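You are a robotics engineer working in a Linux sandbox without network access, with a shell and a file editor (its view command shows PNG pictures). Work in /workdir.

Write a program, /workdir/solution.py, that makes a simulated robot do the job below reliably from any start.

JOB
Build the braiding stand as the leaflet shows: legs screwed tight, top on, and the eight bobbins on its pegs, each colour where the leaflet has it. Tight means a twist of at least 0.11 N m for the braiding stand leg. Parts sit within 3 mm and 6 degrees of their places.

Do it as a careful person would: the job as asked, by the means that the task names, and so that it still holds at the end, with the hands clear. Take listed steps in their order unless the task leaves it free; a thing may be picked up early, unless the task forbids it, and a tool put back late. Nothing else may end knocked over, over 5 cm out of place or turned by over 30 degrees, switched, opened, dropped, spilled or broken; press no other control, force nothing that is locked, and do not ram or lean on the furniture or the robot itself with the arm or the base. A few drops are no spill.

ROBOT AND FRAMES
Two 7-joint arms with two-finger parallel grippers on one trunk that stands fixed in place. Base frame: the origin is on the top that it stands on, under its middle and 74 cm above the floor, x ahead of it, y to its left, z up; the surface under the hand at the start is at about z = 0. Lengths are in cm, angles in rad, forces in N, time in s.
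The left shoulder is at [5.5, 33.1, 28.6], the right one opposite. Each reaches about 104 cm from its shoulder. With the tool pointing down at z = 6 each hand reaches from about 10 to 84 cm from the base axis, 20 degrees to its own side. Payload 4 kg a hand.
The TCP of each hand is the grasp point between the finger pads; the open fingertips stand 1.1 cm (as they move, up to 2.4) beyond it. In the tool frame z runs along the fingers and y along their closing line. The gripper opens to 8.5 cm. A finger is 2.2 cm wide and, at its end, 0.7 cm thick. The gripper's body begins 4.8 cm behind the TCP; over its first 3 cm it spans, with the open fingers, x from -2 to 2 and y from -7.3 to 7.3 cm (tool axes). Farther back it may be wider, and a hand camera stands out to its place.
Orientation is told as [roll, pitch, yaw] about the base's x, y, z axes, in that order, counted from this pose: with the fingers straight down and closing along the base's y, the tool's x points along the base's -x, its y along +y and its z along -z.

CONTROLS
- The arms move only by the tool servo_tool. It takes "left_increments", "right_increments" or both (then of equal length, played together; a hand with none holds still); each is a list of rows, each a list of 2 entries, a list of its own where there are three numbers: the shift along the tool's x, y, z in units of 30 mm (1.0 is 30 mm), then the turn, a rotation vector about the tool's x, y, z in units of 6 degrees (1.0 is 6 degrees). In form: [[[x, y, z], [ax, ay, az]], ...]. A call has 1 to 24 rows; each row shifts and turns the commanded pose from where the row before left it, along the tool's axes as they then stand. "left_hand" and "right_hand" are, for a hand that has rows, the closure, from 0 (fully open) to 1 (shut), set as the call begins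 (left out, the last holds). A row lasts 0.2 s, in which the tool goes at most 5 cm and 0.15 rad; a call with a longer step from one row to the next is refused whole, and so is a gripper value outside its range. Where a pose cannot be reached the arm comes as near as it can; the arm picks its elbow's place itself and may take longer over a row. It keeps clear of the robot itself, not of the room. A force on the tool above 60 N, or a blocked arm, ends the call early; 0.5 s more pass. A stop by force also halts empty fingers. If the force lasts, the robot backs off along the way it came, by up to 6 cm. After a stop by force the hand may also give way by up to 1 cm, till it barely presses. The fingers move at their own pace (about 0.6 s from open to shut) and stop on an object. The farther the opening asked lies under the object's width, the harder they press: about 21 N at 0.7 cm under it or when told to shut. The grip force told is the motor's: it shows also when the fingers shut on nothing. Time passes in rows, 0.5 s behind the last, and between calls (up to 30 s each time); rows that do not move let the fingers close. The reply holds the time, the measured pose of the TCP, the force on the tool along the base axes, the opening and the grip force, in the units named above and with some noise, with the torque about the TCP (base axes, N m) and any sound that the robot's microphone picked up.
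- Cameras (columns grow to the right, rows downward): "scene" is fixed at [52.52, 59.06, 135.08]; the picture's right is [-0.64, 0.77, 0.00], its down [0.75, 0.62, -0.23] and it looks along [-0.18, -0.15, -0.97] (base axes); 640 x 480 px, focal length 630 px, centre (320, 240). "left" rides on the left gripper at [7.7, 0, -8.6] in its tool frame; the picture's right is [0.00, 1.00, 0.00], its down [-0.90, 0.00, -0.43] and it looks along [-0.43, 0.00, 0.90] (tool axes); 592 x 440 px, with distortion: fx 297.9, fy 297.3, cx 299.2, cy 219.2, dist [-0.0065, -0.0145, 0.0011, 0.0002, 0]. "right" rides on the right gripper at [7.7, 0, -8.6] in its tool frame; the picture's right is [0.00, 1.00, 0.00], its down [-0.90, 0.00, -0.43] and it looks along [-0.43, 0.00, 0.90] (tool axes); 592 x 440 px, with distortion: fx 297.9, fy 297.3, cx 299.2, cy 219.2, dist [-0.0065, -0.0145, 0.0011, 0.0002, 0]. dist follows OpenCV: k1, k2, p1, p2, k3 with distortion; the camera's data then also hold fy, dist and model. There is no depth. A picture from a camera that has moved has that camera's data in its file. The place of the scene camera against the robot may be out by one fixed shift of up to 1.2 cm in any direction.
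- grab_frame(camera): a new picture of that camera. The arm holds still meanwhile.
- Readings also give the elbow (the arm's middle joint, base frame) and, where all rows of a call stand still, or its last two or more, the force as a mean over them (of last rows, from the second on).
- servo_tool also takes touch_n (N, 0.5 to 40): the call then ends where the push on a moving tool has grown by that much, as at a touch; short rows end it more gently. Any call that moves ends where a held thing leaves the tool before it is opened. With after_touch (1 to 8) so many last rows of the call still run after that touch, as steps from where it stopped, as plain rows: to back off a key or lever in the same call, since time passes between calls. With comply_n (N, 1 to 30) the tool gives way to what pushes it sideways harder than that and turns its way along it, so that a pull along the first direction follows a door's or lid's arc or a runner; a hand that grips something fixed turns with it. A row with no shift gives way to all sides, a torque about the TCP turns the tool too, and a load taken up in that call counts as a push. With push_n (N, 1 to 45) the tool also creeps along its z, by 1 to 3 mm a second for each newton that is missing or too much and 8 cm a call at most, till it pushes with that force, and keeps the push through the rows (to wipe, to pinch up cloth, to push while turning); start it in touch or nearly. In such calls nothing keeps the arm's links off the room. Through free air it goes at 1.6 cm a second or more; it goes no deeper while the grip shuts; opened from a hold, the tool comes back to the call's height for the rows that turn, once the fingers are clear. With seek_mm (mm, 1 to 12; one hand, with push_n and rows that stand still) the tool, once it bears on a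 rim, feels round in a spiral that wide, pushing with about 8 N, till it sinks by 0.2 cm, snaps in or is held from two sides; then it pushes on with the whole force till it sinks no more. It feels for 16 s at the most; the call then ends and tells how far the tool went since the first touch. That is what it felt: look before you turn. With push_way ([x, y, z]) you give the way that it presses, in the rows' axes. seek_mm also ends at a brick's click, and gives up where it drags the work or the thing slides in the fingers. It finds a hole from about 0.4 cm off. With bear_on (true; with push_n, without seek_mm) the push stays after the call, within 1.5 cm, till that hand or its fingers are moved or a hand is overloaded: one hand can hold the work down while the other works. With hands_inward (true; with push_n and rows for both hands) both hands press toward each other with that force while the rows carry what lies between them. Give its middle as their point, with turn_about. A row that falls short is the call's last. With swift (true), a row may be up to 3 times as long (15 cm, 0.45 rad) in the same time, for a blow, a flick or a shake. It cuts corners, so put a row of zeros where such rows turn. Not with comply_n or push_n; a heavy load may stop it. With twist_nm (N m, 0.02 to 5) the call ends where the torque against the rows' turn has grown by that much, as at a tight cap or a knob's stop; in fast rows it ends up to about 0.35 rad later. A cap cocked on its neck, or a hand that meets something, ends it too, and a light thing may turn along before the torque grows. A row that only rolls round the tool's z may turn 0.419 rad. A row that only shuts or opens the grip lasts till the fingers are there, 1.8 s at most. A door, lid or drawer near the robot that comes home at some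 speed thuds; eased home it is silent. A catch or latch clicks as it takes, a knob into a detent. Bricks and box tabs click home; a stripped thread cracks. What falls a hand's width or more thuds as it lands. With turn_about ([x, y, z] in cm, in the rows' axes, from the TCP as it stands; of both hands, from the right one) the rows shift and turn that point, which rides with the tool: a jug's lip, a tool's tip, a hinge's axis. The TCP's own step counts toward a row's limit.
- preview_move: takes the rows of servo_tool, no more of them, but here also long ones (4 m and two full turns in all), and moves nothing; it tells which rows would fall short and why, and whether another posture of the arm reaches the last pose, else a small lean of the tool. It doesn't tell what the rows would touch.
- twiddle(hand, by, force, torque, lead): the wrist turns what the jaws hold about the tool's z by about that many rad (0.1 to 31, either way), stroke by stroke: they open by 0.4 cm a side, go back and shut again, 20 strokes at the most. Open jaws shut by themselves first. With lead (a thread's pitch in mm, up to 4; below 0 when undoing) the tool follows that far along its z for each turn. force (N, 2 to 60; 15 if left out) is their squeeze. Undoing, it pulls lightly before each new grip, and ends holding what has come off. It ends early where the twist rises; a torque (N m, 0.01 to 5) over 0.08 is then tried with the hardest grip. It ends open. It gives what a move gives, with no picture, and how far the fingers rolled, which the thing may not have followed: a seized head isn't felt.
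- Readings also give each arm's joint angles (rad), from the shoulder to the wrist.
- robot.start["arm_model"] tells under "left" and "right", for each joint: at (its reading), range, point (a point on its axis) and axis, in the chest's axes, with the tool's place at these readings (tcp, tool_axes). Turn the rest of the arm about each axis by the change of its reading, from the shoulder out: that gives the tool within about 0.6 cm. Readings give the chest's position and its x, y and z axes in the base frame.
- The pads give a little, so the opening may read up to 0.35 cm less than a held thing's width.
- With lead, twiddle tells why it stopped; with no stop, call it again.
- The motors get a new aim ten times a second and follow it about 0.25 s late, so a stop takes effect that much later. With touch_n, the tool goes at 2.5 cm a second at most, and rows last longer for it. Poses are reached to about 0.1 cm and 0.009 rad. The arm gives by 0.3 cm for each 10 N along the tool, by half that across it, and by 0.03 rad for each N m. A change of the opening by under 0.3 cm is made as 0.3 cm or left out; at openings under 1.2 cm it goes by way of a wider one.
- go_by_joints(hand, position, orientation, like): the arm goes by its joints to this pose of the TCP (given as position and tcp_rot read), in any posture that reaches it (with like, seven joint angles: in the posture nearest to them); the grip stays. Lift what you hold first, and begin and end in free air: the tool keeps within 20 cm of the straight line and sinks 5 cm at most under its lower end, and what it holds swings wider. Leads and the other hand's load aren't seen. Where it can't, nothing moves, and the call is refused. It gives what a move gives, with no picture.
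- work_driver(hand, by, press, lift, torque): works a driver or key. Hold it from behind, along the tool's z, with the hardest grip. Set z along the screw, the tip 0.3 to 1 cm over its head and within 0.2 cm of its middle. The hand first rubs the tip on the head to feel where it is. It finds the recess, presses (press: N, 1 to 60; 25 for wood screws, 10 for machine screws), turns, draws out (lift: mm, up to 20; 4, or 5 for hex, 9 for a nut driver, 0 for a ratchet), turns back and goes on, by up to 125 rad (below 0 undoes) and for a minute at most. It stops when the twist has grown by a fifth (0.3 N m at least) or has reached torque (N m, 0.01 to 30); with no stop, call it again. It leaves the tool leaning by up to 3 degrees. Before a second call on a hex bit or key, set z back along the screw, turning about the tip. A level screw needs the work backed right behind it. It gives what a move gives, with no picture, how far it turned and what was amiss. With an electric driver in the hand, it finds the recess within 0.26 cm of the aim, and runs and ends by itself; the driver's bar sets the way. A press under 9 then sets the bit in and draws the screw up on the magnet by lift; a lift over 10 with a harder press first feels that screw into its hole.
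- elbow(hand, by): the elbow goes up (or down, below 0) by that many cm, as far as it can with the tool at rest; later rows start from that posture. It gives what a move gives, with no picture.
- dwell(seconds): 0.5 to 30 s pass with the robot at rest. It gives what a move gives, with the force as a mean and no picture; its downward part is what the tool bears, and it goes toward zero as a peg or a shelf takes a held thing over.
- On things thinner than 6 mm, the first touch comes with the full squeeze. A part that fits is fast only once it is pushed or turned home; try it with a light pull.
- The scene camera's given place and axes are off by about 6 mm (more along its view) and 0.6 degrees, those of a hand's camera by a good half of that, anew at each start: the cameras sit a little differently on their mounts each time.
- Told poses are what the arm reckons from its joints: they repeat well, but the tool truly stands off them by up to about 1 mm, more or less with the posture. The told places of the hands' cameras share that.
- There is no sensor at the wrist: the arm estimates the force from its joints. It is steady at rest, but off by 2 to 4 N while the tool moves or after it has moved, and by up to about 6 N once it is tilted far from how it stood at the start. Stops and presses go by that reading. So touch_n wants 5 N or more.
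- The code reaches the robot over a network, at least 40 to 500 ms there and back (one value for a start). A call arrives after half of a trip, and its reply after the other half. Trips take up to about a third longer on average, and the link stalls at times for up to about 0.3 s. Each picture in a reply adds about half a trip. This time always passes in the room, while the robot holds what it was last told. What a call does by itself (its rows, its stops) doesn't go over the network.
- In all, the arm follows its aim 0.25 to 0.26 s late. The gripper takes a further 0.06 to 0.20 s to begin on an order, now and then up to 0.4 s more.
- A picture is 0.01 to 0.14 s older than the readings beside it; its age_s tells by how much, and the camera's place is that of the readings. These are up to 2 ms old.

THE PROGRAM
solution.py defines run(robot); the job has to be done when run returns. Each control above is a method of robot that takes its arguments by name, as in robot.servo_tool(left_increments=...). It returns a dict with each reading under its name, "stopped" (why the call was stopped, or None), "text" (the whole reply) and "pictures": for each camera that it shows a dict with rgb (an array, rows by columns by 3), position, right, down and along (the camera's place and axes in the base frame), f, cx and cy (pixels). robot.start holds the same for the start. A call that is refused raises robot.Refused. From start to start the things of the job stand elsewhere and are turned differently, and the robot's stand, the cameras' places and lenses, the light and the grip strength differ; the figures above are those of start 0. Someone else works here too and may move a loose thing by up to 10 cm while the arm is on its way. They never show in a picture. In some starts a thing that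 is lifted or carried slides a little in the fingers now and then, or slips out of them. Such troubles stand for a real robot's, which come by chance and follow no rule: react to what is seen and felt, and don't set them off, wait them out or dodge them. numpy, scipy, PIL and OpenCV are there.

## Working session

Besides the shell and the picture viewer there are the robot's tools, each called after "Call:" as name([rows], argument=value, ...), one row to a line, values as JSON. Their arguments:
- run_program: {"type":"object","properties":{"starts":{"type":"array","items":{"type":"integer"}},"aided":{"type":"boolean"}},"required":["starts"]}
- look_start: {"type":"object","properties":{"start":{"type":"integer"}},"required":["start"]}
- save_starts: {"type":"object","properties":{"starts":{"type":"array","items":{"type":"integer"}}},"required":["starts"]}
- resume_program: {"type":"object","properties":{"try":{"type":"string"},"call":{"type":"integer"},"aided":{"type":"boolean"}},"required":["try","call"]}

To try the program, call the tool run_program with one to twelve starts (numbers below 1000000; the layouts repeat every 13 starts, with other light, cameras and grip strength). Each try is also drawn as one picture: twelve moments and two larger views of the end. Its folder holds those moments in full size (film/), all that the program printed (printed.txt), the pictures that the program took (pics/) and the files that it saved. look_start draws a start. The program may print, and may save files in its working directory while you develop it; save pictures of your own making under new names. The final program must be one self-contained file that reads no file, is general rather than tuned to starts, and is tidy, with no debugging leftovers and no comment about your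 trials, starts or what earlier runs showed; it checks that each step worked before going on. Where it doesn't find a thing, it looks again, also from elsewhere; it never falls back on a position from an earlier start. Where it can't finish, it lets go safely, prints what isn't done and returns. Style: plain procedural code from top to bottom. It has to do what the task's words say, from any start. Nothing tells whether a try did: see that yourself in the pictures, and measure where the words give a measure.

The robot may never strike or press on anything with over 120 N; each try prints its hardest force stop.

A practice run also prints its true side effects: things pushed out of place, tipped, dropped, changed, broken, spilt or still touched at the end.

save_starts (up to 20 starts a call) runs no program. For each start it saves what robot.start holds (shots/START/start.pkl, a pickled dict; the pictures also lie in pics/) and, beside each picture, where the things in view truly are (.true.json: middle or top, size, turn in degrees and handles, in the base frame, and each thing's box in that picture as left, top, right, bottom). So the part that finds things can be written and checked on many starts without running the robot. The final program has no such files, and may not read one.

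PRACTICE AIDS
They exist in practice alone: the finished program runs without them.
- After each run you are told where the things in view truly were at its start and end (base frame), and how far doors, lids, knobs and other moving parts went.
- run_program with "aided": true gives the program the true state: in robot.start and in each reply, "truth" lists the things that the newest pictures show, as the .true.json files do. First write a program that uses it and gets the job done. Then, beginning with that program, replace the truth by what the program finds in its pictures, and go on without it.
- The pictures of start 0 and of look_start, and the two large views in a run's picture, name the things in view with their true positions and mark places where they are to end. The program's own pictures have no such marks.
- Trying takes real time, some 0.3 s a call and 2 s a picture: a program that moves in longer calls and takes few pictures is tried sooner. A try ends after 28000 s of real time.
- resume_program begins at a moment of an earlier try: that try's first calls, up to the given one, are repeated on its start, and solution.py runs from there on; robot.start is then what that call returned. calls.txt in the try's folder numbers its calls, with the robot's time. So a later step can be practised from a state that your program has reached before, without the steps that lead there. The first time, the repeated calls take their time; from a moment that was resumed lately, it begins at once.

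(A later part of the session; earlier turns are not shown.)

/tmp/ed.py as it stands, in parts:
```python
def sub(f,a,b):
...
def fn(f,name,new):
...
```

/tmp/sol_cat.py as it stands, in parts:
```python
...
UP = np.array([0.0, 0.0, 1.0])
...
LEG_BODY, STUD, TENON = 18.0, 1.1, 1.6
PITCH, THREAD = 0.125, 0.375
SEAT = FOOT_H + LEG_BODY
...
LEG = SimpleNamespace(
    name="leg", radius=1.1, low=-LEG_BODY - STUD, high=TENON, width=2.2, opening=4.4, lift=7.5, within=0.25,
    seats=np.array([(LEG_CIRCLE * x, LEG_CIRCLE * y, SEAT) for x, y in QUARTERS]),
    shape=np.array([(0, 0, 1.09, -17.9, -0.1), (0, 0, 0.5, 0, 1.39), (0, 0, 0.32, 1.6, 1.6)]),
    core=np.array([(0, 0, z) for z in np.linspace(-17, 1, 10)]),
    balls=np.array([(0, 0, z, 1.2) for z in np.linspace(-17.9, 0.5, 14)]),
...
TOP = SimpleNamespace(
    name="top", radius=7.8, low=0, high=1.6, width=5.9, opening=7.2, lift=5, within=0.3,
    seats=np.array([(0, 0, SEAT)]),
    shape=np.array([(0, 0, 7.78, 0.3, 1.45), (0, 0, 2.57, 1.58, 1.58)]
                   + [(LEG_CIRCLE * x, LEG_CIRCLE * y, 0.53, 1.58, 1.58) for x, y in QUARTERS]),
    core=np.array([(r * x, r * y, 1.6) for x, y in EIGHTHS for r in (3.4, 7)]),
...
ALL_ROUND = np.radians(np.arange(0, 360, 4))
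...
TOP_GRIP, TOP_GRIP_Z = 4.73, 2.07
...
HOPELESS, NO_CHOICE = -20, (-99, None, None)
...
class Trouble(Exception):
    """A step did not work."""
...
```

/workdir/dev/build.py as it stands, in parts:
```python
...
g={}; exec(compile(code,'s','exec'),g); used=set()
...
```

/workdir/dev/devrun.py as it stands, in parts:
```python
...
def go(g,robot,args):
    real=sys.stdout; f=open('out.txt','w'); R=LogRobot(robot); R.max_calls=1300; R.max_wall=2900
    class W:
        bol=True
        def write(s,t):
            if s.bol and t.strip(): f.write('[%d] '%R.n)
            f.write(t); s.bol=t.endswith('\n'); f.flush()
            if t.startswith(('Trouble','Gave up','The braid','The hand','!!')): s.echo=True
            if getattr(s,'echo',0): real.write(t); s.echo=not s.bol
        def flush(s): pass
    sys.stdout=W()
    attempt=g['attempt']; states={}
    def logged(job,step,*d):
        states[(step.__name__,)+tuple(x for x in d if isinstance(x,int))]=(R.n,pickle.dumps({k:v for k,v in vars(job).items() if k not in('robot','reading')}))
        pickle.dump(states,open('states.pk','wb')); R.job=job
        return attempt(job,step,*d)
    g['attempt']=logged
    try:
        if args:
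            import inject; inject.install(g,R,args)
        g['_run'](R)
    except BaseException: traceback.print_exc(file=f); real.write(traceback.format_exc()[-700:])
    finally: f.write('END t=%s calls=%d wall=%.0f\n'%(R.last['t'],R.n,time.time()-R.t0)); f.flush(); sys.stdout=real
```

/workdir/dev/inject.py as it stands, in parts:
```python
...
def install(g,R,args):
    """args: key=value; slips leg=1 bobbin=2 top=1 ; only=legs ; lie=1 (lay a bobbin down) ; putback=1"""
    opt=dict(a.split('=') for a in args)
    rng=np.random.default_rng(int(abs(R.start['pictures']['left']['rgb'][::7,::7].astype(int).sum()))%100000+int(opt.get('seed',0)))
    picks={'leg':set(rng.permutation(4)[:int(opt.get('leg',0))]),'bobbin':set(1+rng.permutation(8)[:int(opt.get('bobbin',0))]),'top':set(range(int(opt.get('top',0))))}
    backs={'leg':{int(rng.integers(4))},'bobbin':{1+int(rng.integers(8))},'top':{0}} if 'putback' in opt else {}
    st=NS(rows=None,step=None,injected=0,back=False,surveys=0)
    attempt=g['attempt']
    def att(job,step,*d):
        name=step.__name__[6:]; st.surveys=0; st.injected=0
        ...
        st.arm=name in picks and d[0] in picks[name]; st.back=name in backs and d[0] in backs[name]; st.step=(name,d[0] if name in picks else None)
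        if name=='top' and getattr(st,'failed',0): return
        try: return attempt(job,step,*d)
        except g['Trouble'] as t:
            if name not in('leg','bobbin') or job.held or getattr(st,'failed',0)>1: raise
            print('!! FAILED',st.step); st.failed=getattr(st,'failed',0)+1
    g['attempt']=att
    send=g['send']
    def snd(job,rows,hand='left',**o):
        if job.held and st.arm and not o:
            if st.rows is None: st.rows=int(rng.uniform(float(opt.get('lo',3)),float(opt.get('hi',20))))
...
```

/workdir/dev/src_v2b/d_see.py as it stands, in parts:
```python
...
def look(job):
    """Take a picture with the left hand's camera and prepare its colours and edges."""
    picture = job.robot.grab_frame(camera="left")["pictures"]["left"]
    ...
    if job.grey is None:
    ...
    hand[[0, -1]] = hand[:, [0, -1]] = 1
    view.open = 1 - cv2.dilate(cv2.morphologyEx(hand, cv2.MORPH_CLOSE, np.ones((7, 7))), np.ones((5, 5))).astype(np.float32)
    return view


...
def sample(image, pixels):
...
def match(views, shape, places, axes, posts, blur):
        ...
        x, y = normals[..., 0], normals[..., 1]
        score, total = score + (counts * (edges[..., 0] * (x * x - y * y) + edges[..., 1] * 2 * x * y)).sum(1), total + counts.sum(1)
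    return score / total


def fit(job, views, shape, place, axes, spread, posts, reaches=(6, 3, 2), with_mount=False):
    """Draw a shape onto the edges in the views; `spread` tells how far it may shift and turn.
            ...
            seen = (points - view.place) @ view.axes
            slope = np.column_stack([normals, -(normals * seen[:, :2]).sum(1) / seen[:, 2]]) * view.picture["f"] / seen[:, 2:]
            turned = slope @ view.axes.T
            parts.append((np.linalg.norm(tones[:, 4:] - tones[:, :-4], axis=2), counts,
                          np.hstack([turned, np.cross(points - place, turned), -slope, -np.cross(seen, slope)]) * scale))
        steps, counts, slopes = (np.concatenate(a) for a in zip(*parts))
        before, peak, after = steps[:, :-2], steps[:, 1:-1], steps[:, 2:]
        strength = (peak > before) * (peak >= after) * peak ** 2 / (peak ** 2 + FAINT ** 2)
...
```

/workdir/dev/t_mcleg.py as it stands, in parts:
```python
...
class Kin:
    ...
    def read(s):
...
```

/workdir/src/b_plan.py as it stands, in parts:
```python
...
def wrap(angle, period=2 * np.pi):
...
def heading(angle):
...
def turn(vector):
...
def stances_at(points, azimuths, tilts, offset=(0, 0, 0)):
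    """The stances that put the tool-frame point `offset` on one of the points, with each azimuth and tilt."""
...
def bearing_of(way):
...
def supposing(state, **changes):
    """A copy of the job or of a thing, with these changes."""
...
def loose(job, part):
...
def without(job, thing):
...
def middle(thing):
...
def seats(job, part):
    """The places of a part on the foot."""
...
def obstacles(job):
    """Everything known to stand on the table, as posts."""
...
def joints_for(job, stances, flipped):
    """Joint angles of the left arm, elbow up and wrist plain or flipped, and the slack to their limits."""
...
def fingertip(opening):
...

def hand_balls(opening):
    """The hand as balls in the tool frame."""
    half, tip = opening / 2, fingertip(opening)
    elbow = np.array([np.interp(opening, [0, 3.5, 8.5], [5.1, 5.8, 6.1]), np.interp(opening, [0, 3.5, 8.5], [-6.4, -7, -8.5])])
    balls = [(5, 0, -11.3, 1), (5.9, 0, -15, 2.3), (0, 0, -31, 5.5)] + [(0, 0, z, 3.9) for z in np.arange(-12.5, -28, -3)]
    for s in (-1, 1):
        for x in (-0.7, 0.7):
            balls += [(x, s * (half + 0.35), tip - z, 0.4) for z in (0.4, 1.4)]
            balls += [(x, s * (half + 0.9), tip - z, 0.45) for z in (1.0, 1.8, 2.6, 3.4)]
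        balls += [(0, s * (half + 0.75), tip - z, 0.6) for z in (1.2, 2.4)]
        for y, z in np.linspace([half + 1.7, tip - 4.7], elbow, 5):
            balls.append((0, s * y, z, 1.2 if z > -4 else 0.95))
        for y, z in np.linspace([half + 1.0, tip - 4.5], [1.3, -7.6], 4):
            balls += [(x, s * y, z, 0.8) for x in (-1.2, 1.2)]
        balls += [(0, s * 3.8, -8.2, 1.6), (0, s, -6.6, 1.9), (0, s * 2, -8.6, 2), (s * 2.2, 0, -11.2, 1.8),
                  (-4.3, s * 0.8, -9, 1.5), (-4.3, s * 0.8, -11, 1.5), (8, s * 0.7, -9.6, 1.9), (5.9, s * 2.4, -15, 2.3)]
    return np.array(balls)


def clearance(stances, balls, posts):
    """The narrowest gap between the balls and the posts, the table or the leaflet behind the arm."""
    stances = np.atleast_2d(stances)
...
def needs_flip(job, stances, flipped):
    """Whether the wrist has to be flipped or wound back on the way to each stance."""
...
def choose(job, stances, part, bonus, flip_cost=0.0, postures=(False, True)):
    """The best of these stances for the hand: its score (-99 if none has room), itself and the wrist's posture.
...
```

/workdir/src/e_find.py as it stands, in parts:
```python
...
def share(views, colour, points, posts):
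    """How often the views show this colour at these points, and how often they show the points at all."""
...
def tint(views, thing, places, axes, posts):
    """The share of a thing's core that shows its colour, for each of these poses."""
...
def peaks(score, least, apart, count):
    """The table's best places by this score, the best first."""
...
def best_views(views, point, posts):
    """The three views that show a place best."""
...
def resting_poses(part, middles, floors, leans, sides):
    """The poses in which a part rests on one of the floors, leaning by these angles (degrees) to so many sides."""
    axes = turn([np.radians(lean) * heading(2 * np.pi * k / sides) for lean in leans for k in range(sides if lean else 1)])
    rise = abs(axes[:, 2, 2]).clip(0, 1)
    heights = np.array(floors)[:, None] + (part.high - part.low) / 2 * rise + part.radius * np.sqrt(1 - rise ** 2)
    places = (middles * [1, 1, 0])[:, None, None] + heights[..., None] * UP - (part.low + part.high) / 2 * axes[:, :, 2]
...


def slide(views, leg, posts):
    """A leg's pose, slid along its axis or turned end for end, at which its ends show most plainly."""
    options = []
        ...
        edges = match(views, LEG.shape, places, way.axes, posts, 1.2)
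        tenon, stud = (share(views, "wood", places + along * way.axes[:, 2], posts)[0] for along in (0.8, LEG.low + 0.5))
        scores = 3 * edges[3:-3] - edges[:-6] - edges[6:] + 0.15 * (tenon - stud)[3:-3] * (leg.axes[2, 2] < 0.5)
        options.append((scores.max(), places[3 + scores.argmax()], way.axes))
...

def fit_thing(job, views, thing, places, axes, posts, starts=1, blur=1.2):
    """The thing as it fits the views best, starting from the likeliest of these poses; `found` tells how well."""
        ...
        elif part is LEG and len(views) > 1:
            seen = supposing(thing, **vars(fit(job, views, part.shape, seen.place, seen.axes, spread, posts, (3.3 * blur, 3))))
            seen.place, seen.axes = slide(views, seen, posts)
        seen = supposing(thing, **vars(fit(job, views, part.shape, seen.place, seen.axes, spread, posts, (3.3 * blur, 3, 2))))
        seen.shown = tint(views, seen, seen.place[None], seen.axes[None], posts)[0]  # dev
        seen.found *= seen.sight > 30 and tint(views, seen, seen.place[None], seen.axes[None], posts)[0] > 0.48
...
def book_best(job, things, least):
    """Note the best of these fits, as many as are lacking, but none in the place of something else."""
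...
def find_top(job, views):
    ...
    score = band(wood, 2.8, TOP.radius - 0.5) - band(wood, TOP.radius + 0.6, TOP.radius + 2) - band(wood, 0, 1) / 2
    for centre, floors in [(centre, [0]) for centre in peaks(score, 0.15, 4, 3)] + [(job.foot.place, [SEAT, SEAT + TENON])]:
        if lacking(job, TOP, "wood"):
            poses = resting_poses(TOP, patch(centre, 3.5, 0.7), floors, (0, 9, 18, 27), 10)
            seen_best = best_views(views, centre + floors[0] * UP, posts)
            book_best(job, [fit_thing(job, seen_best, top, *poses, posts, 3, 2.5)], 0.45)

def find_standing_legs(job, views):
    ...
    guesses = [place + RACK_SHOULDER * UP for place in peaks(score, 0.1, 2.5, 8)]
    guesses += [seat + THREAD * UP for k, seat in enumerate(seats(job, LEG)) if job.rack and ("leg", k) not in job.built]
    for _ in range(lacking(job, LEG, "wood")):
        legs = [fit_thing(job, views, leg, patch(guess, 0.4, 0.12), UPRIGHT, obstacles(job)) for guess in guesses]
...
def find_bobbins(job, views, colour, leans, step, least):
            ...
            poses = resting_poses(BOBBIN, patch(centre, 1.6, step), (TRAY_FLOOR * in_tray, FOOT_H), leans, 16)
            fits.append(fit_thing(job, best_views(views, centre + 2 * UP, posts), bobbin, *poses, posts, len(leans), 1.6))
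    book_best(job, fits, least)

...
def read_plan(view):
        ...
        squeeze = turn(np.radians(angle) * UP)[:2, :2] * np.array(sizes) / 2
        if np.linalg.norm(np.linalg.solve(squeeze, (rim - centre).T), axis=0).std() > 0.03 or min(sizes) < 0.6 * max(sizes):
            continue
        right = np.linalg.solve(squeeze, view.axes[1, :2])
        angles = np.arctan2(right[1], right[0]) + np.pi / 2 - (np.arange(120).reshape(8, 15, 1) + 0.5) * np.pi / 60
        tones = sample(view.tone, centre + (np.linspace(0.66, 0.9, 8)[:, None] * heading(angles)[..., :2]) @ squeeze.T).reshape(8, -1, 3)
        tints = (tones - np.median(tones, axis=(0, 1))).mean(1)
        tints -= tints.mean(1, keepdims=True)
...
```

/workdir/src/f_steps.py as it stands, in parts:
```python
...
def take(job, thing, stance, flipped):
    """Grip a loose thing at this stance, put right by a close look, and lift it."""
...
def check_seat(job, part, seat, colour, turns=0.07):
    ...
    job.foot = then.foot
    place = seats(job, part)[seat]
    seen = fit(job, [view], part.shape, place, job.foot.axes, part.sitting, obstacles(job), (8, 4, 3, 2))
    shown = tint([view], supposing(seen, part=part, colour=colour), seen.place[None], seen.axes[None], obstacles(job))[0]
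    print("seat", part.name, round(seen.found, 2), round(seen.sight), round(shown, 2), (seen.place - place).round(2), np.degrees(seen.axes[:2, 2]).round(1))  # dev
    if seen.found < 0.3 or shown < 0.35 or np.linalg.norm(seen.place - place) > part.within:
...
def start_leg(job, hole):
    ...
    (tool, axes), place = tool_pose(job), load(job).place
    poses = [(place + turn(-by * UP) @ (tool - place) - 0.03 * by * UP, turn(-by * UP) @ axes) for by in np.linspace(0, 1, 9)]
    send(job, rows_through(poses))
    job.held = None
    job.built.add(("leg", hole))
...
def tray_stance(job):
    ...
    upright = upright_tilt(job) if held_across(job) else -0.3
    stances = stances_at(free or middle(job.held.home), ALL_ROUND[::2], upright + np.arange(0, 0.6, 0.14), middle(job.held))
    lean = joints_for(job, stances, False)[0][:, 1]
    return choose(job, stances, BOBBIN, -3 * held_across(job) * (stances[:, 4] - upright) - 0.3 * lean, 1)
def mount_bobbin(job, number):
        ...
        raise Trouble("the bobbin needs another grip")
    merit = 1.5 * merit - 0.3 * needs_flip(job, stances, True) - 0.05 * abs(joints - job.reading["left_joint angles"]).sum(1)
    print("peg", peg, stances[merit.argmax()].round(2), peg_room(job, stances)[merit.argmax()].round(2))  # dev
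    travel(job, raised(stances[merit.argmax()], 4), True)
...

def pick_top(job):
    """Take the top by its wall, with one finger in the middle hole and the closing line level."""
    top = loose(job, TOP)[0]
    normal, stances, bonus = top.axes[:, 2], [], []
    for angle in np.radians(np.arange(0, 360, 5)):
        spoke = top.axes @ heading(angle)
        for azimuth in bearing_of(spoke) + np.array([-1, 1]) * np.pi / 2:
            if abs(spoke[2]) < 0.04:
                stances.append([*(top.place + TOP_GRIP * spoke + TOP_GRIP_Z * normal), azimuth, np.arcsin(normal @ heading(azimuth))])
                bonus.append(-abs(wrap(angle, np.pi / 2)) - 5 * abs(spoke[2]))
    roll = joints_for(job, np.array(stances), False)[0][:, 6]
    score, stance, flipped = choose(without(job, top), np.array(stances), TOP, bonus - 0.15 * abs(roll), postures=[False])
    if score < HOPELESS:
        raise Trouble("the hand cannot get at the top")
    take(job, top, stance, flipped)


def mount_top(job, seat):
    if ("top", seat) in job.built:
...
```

```bash
cd /workdir; export OMP_NUM_THREADS=1; cat > dev/x4.py <<'E'
from ed import *
fn('b_plan.py','hand_balls','''
def hand_balls(opening):
    """The hand as balls in the tool frame: its body and camera, then each finger with its links."""
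    half, tip = opening / 2, fingertip(opening)
    knuckle = [np.interp(opening, [0, 3.5, 8.5], values) for values in ([5.1, 5.8, 6.1], [-6.4, -7, -8.5])]
    balls = [(5, 0, -11.3, 1), (5.9, 0, -15, 2.3), (0, 0, -31, 5.5)]
    balls += [(0, 0, z, 3.9) for z in np.arange(-12.5, -28, -3)]
    for s in (-1, 1):
        balls += [(0, s * 3.8, -8.2, 1.6), (0, s, -6.6, 1.9), (0, s * 2, -8.6, 2), (s * 2.2, 0, -11.2, 1.8),
                  (-4.3, s * 0.8, -9, 1.5), (-4.3, s * 0.8, -11, 1.5),
                  (8, s * 0.7, -9.6, 1.9), (5.9, s * 2.4, -15, 2.3)]
        for x in (-0.7, 0.7):
            balls += [(x, s * (half + 0.35), tip - z, 0.4) for z in (0.4, 1.4)]
            balls += [(x, s * (half + 0.9), tip - z, 0.45) for z in (1.0, 1.8, 2.6, 3.4)]
        balls += [(0, s * (half + 0.75), tip - z, 0.6) for z in (1.2, 2.4)]
        for y, z in np.linspace([half + 1.7, tip - 4.7], knuckle, 5):
            balls.append((0, s * y, z, 1.2 if z > -4 else 0.95))
        for y, z in np.linspace([half + 1.0, tip - 4.5], [1.3, -7.6], 4):
            balls += [(x, s * y, z, 0.8) for x in (-1.2, 1.2)]
    return np.array(balls)
''')
sub('d_see.py','''    view.open = 1 - cv2.dilate(cv2.morphologyEx(hand, cv2.MORPH_CLOSE, np.ones((7, 7))), np.ones((5, 5))).astype(np.float32)
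''','''    hand = cv2.dilate(cv2.morphologyEx(hand, cv2.MORPH_CLOSE, np.ones((7, 7))), np.ones((5, 5)))
    view.open = 1 - hand.astype(np.float32)
''')
sub('d_see.py','''    """Take a picture with the left hand's camera and prepare its colours and edges."""''','''    """Take a picture with the left hand's camera; prepare its colours, its edges and where the hand leaves it open."""''')
sub('d_see.py','''        score, total = score + (counts * (edges[..., 0] * (x * x - y * y) + edges[..., 1] * 2 * x * y)).sum(1), total + counts.sum(1)
''','''        score = score + (counts * (edges[..., 0] * (x * x - y * y) + edges[..., 1] * 2 * x * y)).sum(1)
        total = total + counts.sum(1)
''')
sub('d_see.py','''            slope = np.column_stack([normals, -(normals * seen[:, :2]).sum(1) / seen[:, 2]]) * view.picture["f"] / seen[:, 2:]
            turned = slope @ view.axes.T
            parts.append((np.linalg.norm(tones[:, 4:] - tones[:, :-4], axis=2), counts,
                          np.hstack([turned, np.cross(points - place, turned), -slope, -np.cross(seen, slope)]) * scale))
''','''            slope = np.column_stack([normals, -(normals * seen[:, :2]).sum(1) / seen[:, 2]])
            slope *= view.picture["f"] / seen[:, 2:]
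            turned = slope @ view.axes.T
            slopes = np.hstack([turned, np.cross(points - place, turned), -slope, -np.cross(seen, slope)])
            parts.append((np.linalg.norm(tones[:, 4:] - tones[:, :-4], axis=2), counts, slopes * scale))
''')
sub('e_find.py','''    axes = turn([np.radians(lean) * heading(2 * np.pi * k / sides) for lean in leans for k in range(sides if lean else 1)])
''','''    axes = turn([np.radians(lean) * heading(2 * np.pi * k / sides)
                 for lean in leans for k in range(sides if lean else 1)])
''')
sub('e_find.py','''        tenon, stud = (share(views, "wood", places + along * way.axes[:, 2], posts)[0] for along in (0.8, LEG.low + 0.5))
''','''        tenon, stud = (share(views, "wood", places + z * way.axes[:, 2], posts)[0] for z in (0.8, LEG.low + 0.5))
''')
sub('e_find.py','''            seen = supposing(thing, **vars(fit(job, views, part.shape, seen.place, seen.axes, spread, posts, (3.3 * blur, 3))))
            seen.place, seen.axes = slide(views, seen, posts)
        seen = supposing(thing, **vars(fit(job, views, part.shape, seen.place, seen.axes, spread, posts, (3.3 * blur, 3, 2))))
''','''            seen = fit(job, views, part.shape, seen.place, seen.axes, spread, posts, (3.3 * blur, 3))
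            seen.place, seen.axes = slide(views, supposing(seen, part=LEG), posts)
        seen = fit(job, views, part.shape, seen.place, seen.axes, spread, posts, (3.3 * blur, 3, 2))
        seen = supposing(thing, **vars(seen))
''')
sub('e_find.py','''    for centre, floors in [(centre, [0]) for centre in peaks(score, 0.15, 4, 3)] + [(job.foot.place, [SEAT, SEAT + TENON])]:
''','''    guesses = [(centre, [0]) for centre in peaks(score, 0.15, 4, 3)] + [(job.foot.place, [SEAT, SEAT + TENON])]
    for centre, floors in guesses:
''')
sub('e_find.py','''    guesses += [seat + THREAD * UP for k, seat in enumerate(seats(job, LEG)) if job.rack and ("leg", k) not in job.built]
''','''    if job.rack:
        guesses += [seat + THREAD * UP for k, seat in enumerate(seats(job, LEG)) if ("leg", k) not in job.built]
''')
sub('e_find.py','''            fits.append(fit_thing(job, best_views(views, centre + 2 * UP, posts), bobbin, *poses, posts, len(leans), 1.6))
''','''            plainest = best_views(views, centre + 2 * UP, posts)
            fits.append(fit_thing(job, plainest, bobbin, *poses, posts, len(leans), 1.6))
''')
sub('e_find.py','''            seen_best = best_views(views, centre + floors[0] * UP, posts)
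            book_best(job, [fit_thing(job, seen_best, top,''','''            plainest = best_views(views, centre + floors[0] * UP, posts)
            book_best(job, [fit_thing(job, plainest, top,''')
sub('e_find.py','''        if np.linalg.norm(np.linalg.solve(squeeze, (rim - centre).T), axis=0).std() > 0.03 or min(sizes) < 0.6 * max(sizes):
''','''        radii = np.linalg.norm(np.linalg.solve(squeeze, (rim - centre).T), axis=0)
        if radii.std() > 0.03 or min(sizes) < 0.6 * max(sizes):
''')
sub('e_find.py','''        tones = sample(view.tone, centre + (np.linspace(0.66, 0.9, 8)[:, None] * heading(angles)[..., :2]) @ squeeze.T).reshape(8, -1, 3)
''','''        ring = np.linspace(0.66, 0.9, 8)[:, None] * heading(angles)[..., :2]
        tones = sample(view.tone, centre + ring @ squeeze.T).reshape(8, -1, 3)
''')
sub('f_steps.py','''    seen = fit(job, [view], part.shape, place, job.foot.axes, part.sitting, obstacles(job), (8, 4, 3, 2))
    shown = tint([view], supposing(seen, part=part, colour=colour), seen.place[None], seen.axes[None], obstacles(job))[0]
''','''    seen = fit(job, [view], part.shape, place, job.foot.axes, part.sitting, posts, (8, 4, 3, 2))
    shown = tint([view], supposing(seen, part=part, colour=colour), seen.place[None], seen.axes[None], posts)[0]
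''')
sub('f_steps.py','''    place = seats(job, part)[seat]
    seen = fit''','''    place, posts = seats(job, part)[seat], obstacles(job)
    seen = fit''')
sub('f_steps.py','''    poses = [(place + turn(-by * UP) @ (tool - place) - 0.03 * by * UP, turn(-by * UP) @ axes) for by in np.linspace(0, 1, 9)]
''','''    poses = [(place + turn(-by * UP) @ (tool - place) - 0.03 * by * UP, turn(-by * UP) @ axes)
             for by in np.linspace(0, 1, 9)]
''')
sub('f_steps.py','''    stances = stances_at(free or middle(job.held.home), ALL_ROUND[::2], upright + np.arange(0, 0.6, 0.14), middle(job.held))
''','''    tilts = upright + np.arange(0, 0.6, 0.14)
    stances = stances_at(free or middle(job.held.home), ALL_ROUND[::2], tilts, middle(job.held))
''')
sub('f_steps.py','''    merit = 1.5 * merit - 0.3 * needs_flip(job, stances, True) - 0.05 * abs(joints - job.reading["left_joint angles"]).sum(1)
''','''    way = abs(joints - job.reading["left_joint angles"]).sum(1)
    merit = 1.5 * merit - 0.3 * needs_flip(job, stances, True) - 0.05 * way
''')
fn('f_steps.py','pick_top','''
def pick_top(job):
    """Take the top by its wall, with one finger in the middle hole and the closing line level."""
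    top = loose(job, TOP)[0]
    normal, stances, bonus = top.axes[:, 2], [], []
    for angle in np.radians(np.arange(0, 360, 5)):
        spoke = top.axes @ heading(angle)
        point = top.place + TOP_GRIP * spoke + TOP_GRIP_Z * normal
        for azimuth in bearing_of(spoke) + np.array([-1, 1]) * np.pi / 2:
            if abs(spoke[2]) < 0.04:
                stances.append([*point, azimuth, np.arcsin(normal @ heading(azimuth))])
                bonus.append(-abs(wrap(angle, np.pi / 2)) - 5 * abs(spoke[2]))
    bonus = bonus - 0.15 * abs(joints_for(job, np.array(stances), False)[0][:, 6])
    score, stance, flipped = choose(without(job, top), np.array(stances), TOP, bonus, postures=[False])
    if score < HOPELESS:
        raise Trouble("the hand cannot get at the top")
    take(job, top, stance, flipped)
''')
E
cd dev; python x4.py; cd ..; awk 'length>120 && !/# dev$/ {print FILENAME":"FNR": "$0}' src/*.py; python dev/build.py dev leg=1 only=legs lo=5 hi=26; python dev/t_stock.py first | cut -c1-200
```

```text
1501 lines
unused: ['_run']
twice: set()
019_start500 None t=5.0 foot 0.10 -0.0 | top x1 0.14 q>=0.88 | leg x4 0.17 q>=0.61 | bobbin x8 0.21 q>=0.66
019_start501 None t=4.8 foot 0.20 -0.4 | [top d=0.36 tilt 0/0 q=0.88] | leg x4 0.31 q>=0.64 | bobbin x8 0.25 q>=0.66
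019_start502 None t=5.0 foot 0.09 -0.2 | top x1 0.14 q>=0.82 | leg x4 0.23 q>=0.54 | bobbin x8 0.21 q>=0.57
019_start503 None t=5.9 foot 0.05 -0.2 | top x1 0.12 q>=0.88 | leg x4 0.18 q>=0.66 | bobbin x8 0.17 q>=0.69
019_start504 None t=5.1 foot 0.19 0.1 | top x1 0.21 q>=0.89 | leg x4 0.18 q>=0.58 | bobbin x8 0.23 q>=0.68
019_start505 None t=4.7 foot 0.10 0.3 | top x1 0.10 q>=0.86 | leg x4 0.19 q>=0.60 | bobbin x8 0.19 q>=0.61
019_start506 None t=4.9 foot 0.18 -0.3 | top x1 0.15 q>=0.87 | leg x4 0.21 q>=0.61 | bobbin x8 0.27 q>=0.64
019_start507 None t=4.7 foot 0.05 -0.0 | top x1 0.11 q>=0.82 | leg x4 0.20 q>=0.59 | bobbin x8 0.16 q>=0.53
019_start508 None t=5.0 foot 0.14 -0.3 | [top d=0.36 tilt 0/0 q=0.86] | leg x4 0.30 q>=0.59 | bobbin x8 0.18 q>=0.59
019_start509 None t=5.1 foot 0.15 0.1 | top x1 0.19 q>=0.85 | leg x4 0.22 q>=0.51 | bobbin x8 0.24 q>=0.58
019_start510 None t=5.0 foot 0.07 0.1 | top x1 0.11 q>=0.87 | leg x4 0.22 q>=0.59 | bobbin x8 0.15 q>=0.64
019_start511 None t=5.5 foot 0.14 -0.1 | top x1 0.17 q>=0.86 | leg x4 0.11 q>=0.58 | bobbin x8 0.21 q>=0.61
```

```bash
cd /workdir; export OMP_NUM_THREADS=1; python - <<'E'
s=open('dev/inject.py').read()
s=s.replace("    st=NS(rows=None","""    if rng.random()<0.5: backs={}
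    moves={}
    if 'move' in opt:
        for k in rng.permutation(4)[:int(opt['move'])]: moves[[('leg',int(rng.integers(4))),('leg',int(rng.integers(4))),('bobbin',1+int(rng.integers(8))),('top',0)][k]]=['rack','foot','tray','top'][k]
    st=NS(rows=None""")
s=s.replace("        if name=='top' and getattr(st,'failed',0): return\n","""        if name=='top' and getattr(st,'failed',0): return
        if st.step in moves:
            what=moves[st.step]; d3=g['heading'](rng.uniform(0,7))*rng.uniform(3,10); d3[0]=abs(d3[0])*(1 if what in('rack',) else np.sign(d3[0])*0.6); print('!! move',what,d3.round(1),st.step)
            for t in job.loose:
                if t.part.name=={'rack':'leg','tray':'bobbin','top':'top','foot':''}[what]: t.place=t.place+d3
            if what=='rack': job.rack=[p+d3 for p in job.rack]
            if what=='tray': job.tray=[p+d3 for p in job.tray]
            if what=='foot': job.foot.place=job.foot.place+d3
""")
open('dev/inject.py','w').write(s)
s=open('dev/devrun.py').read().replace('max_wall=2900','max_wall=3900'); open('dev/devrun.py','w').write(s)
E
python dev/build.py dev leg=1 lo=7 hi=24 putback=1 move=2
```

```text
1501 lines
unused: ['_run']
twice: set()
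```

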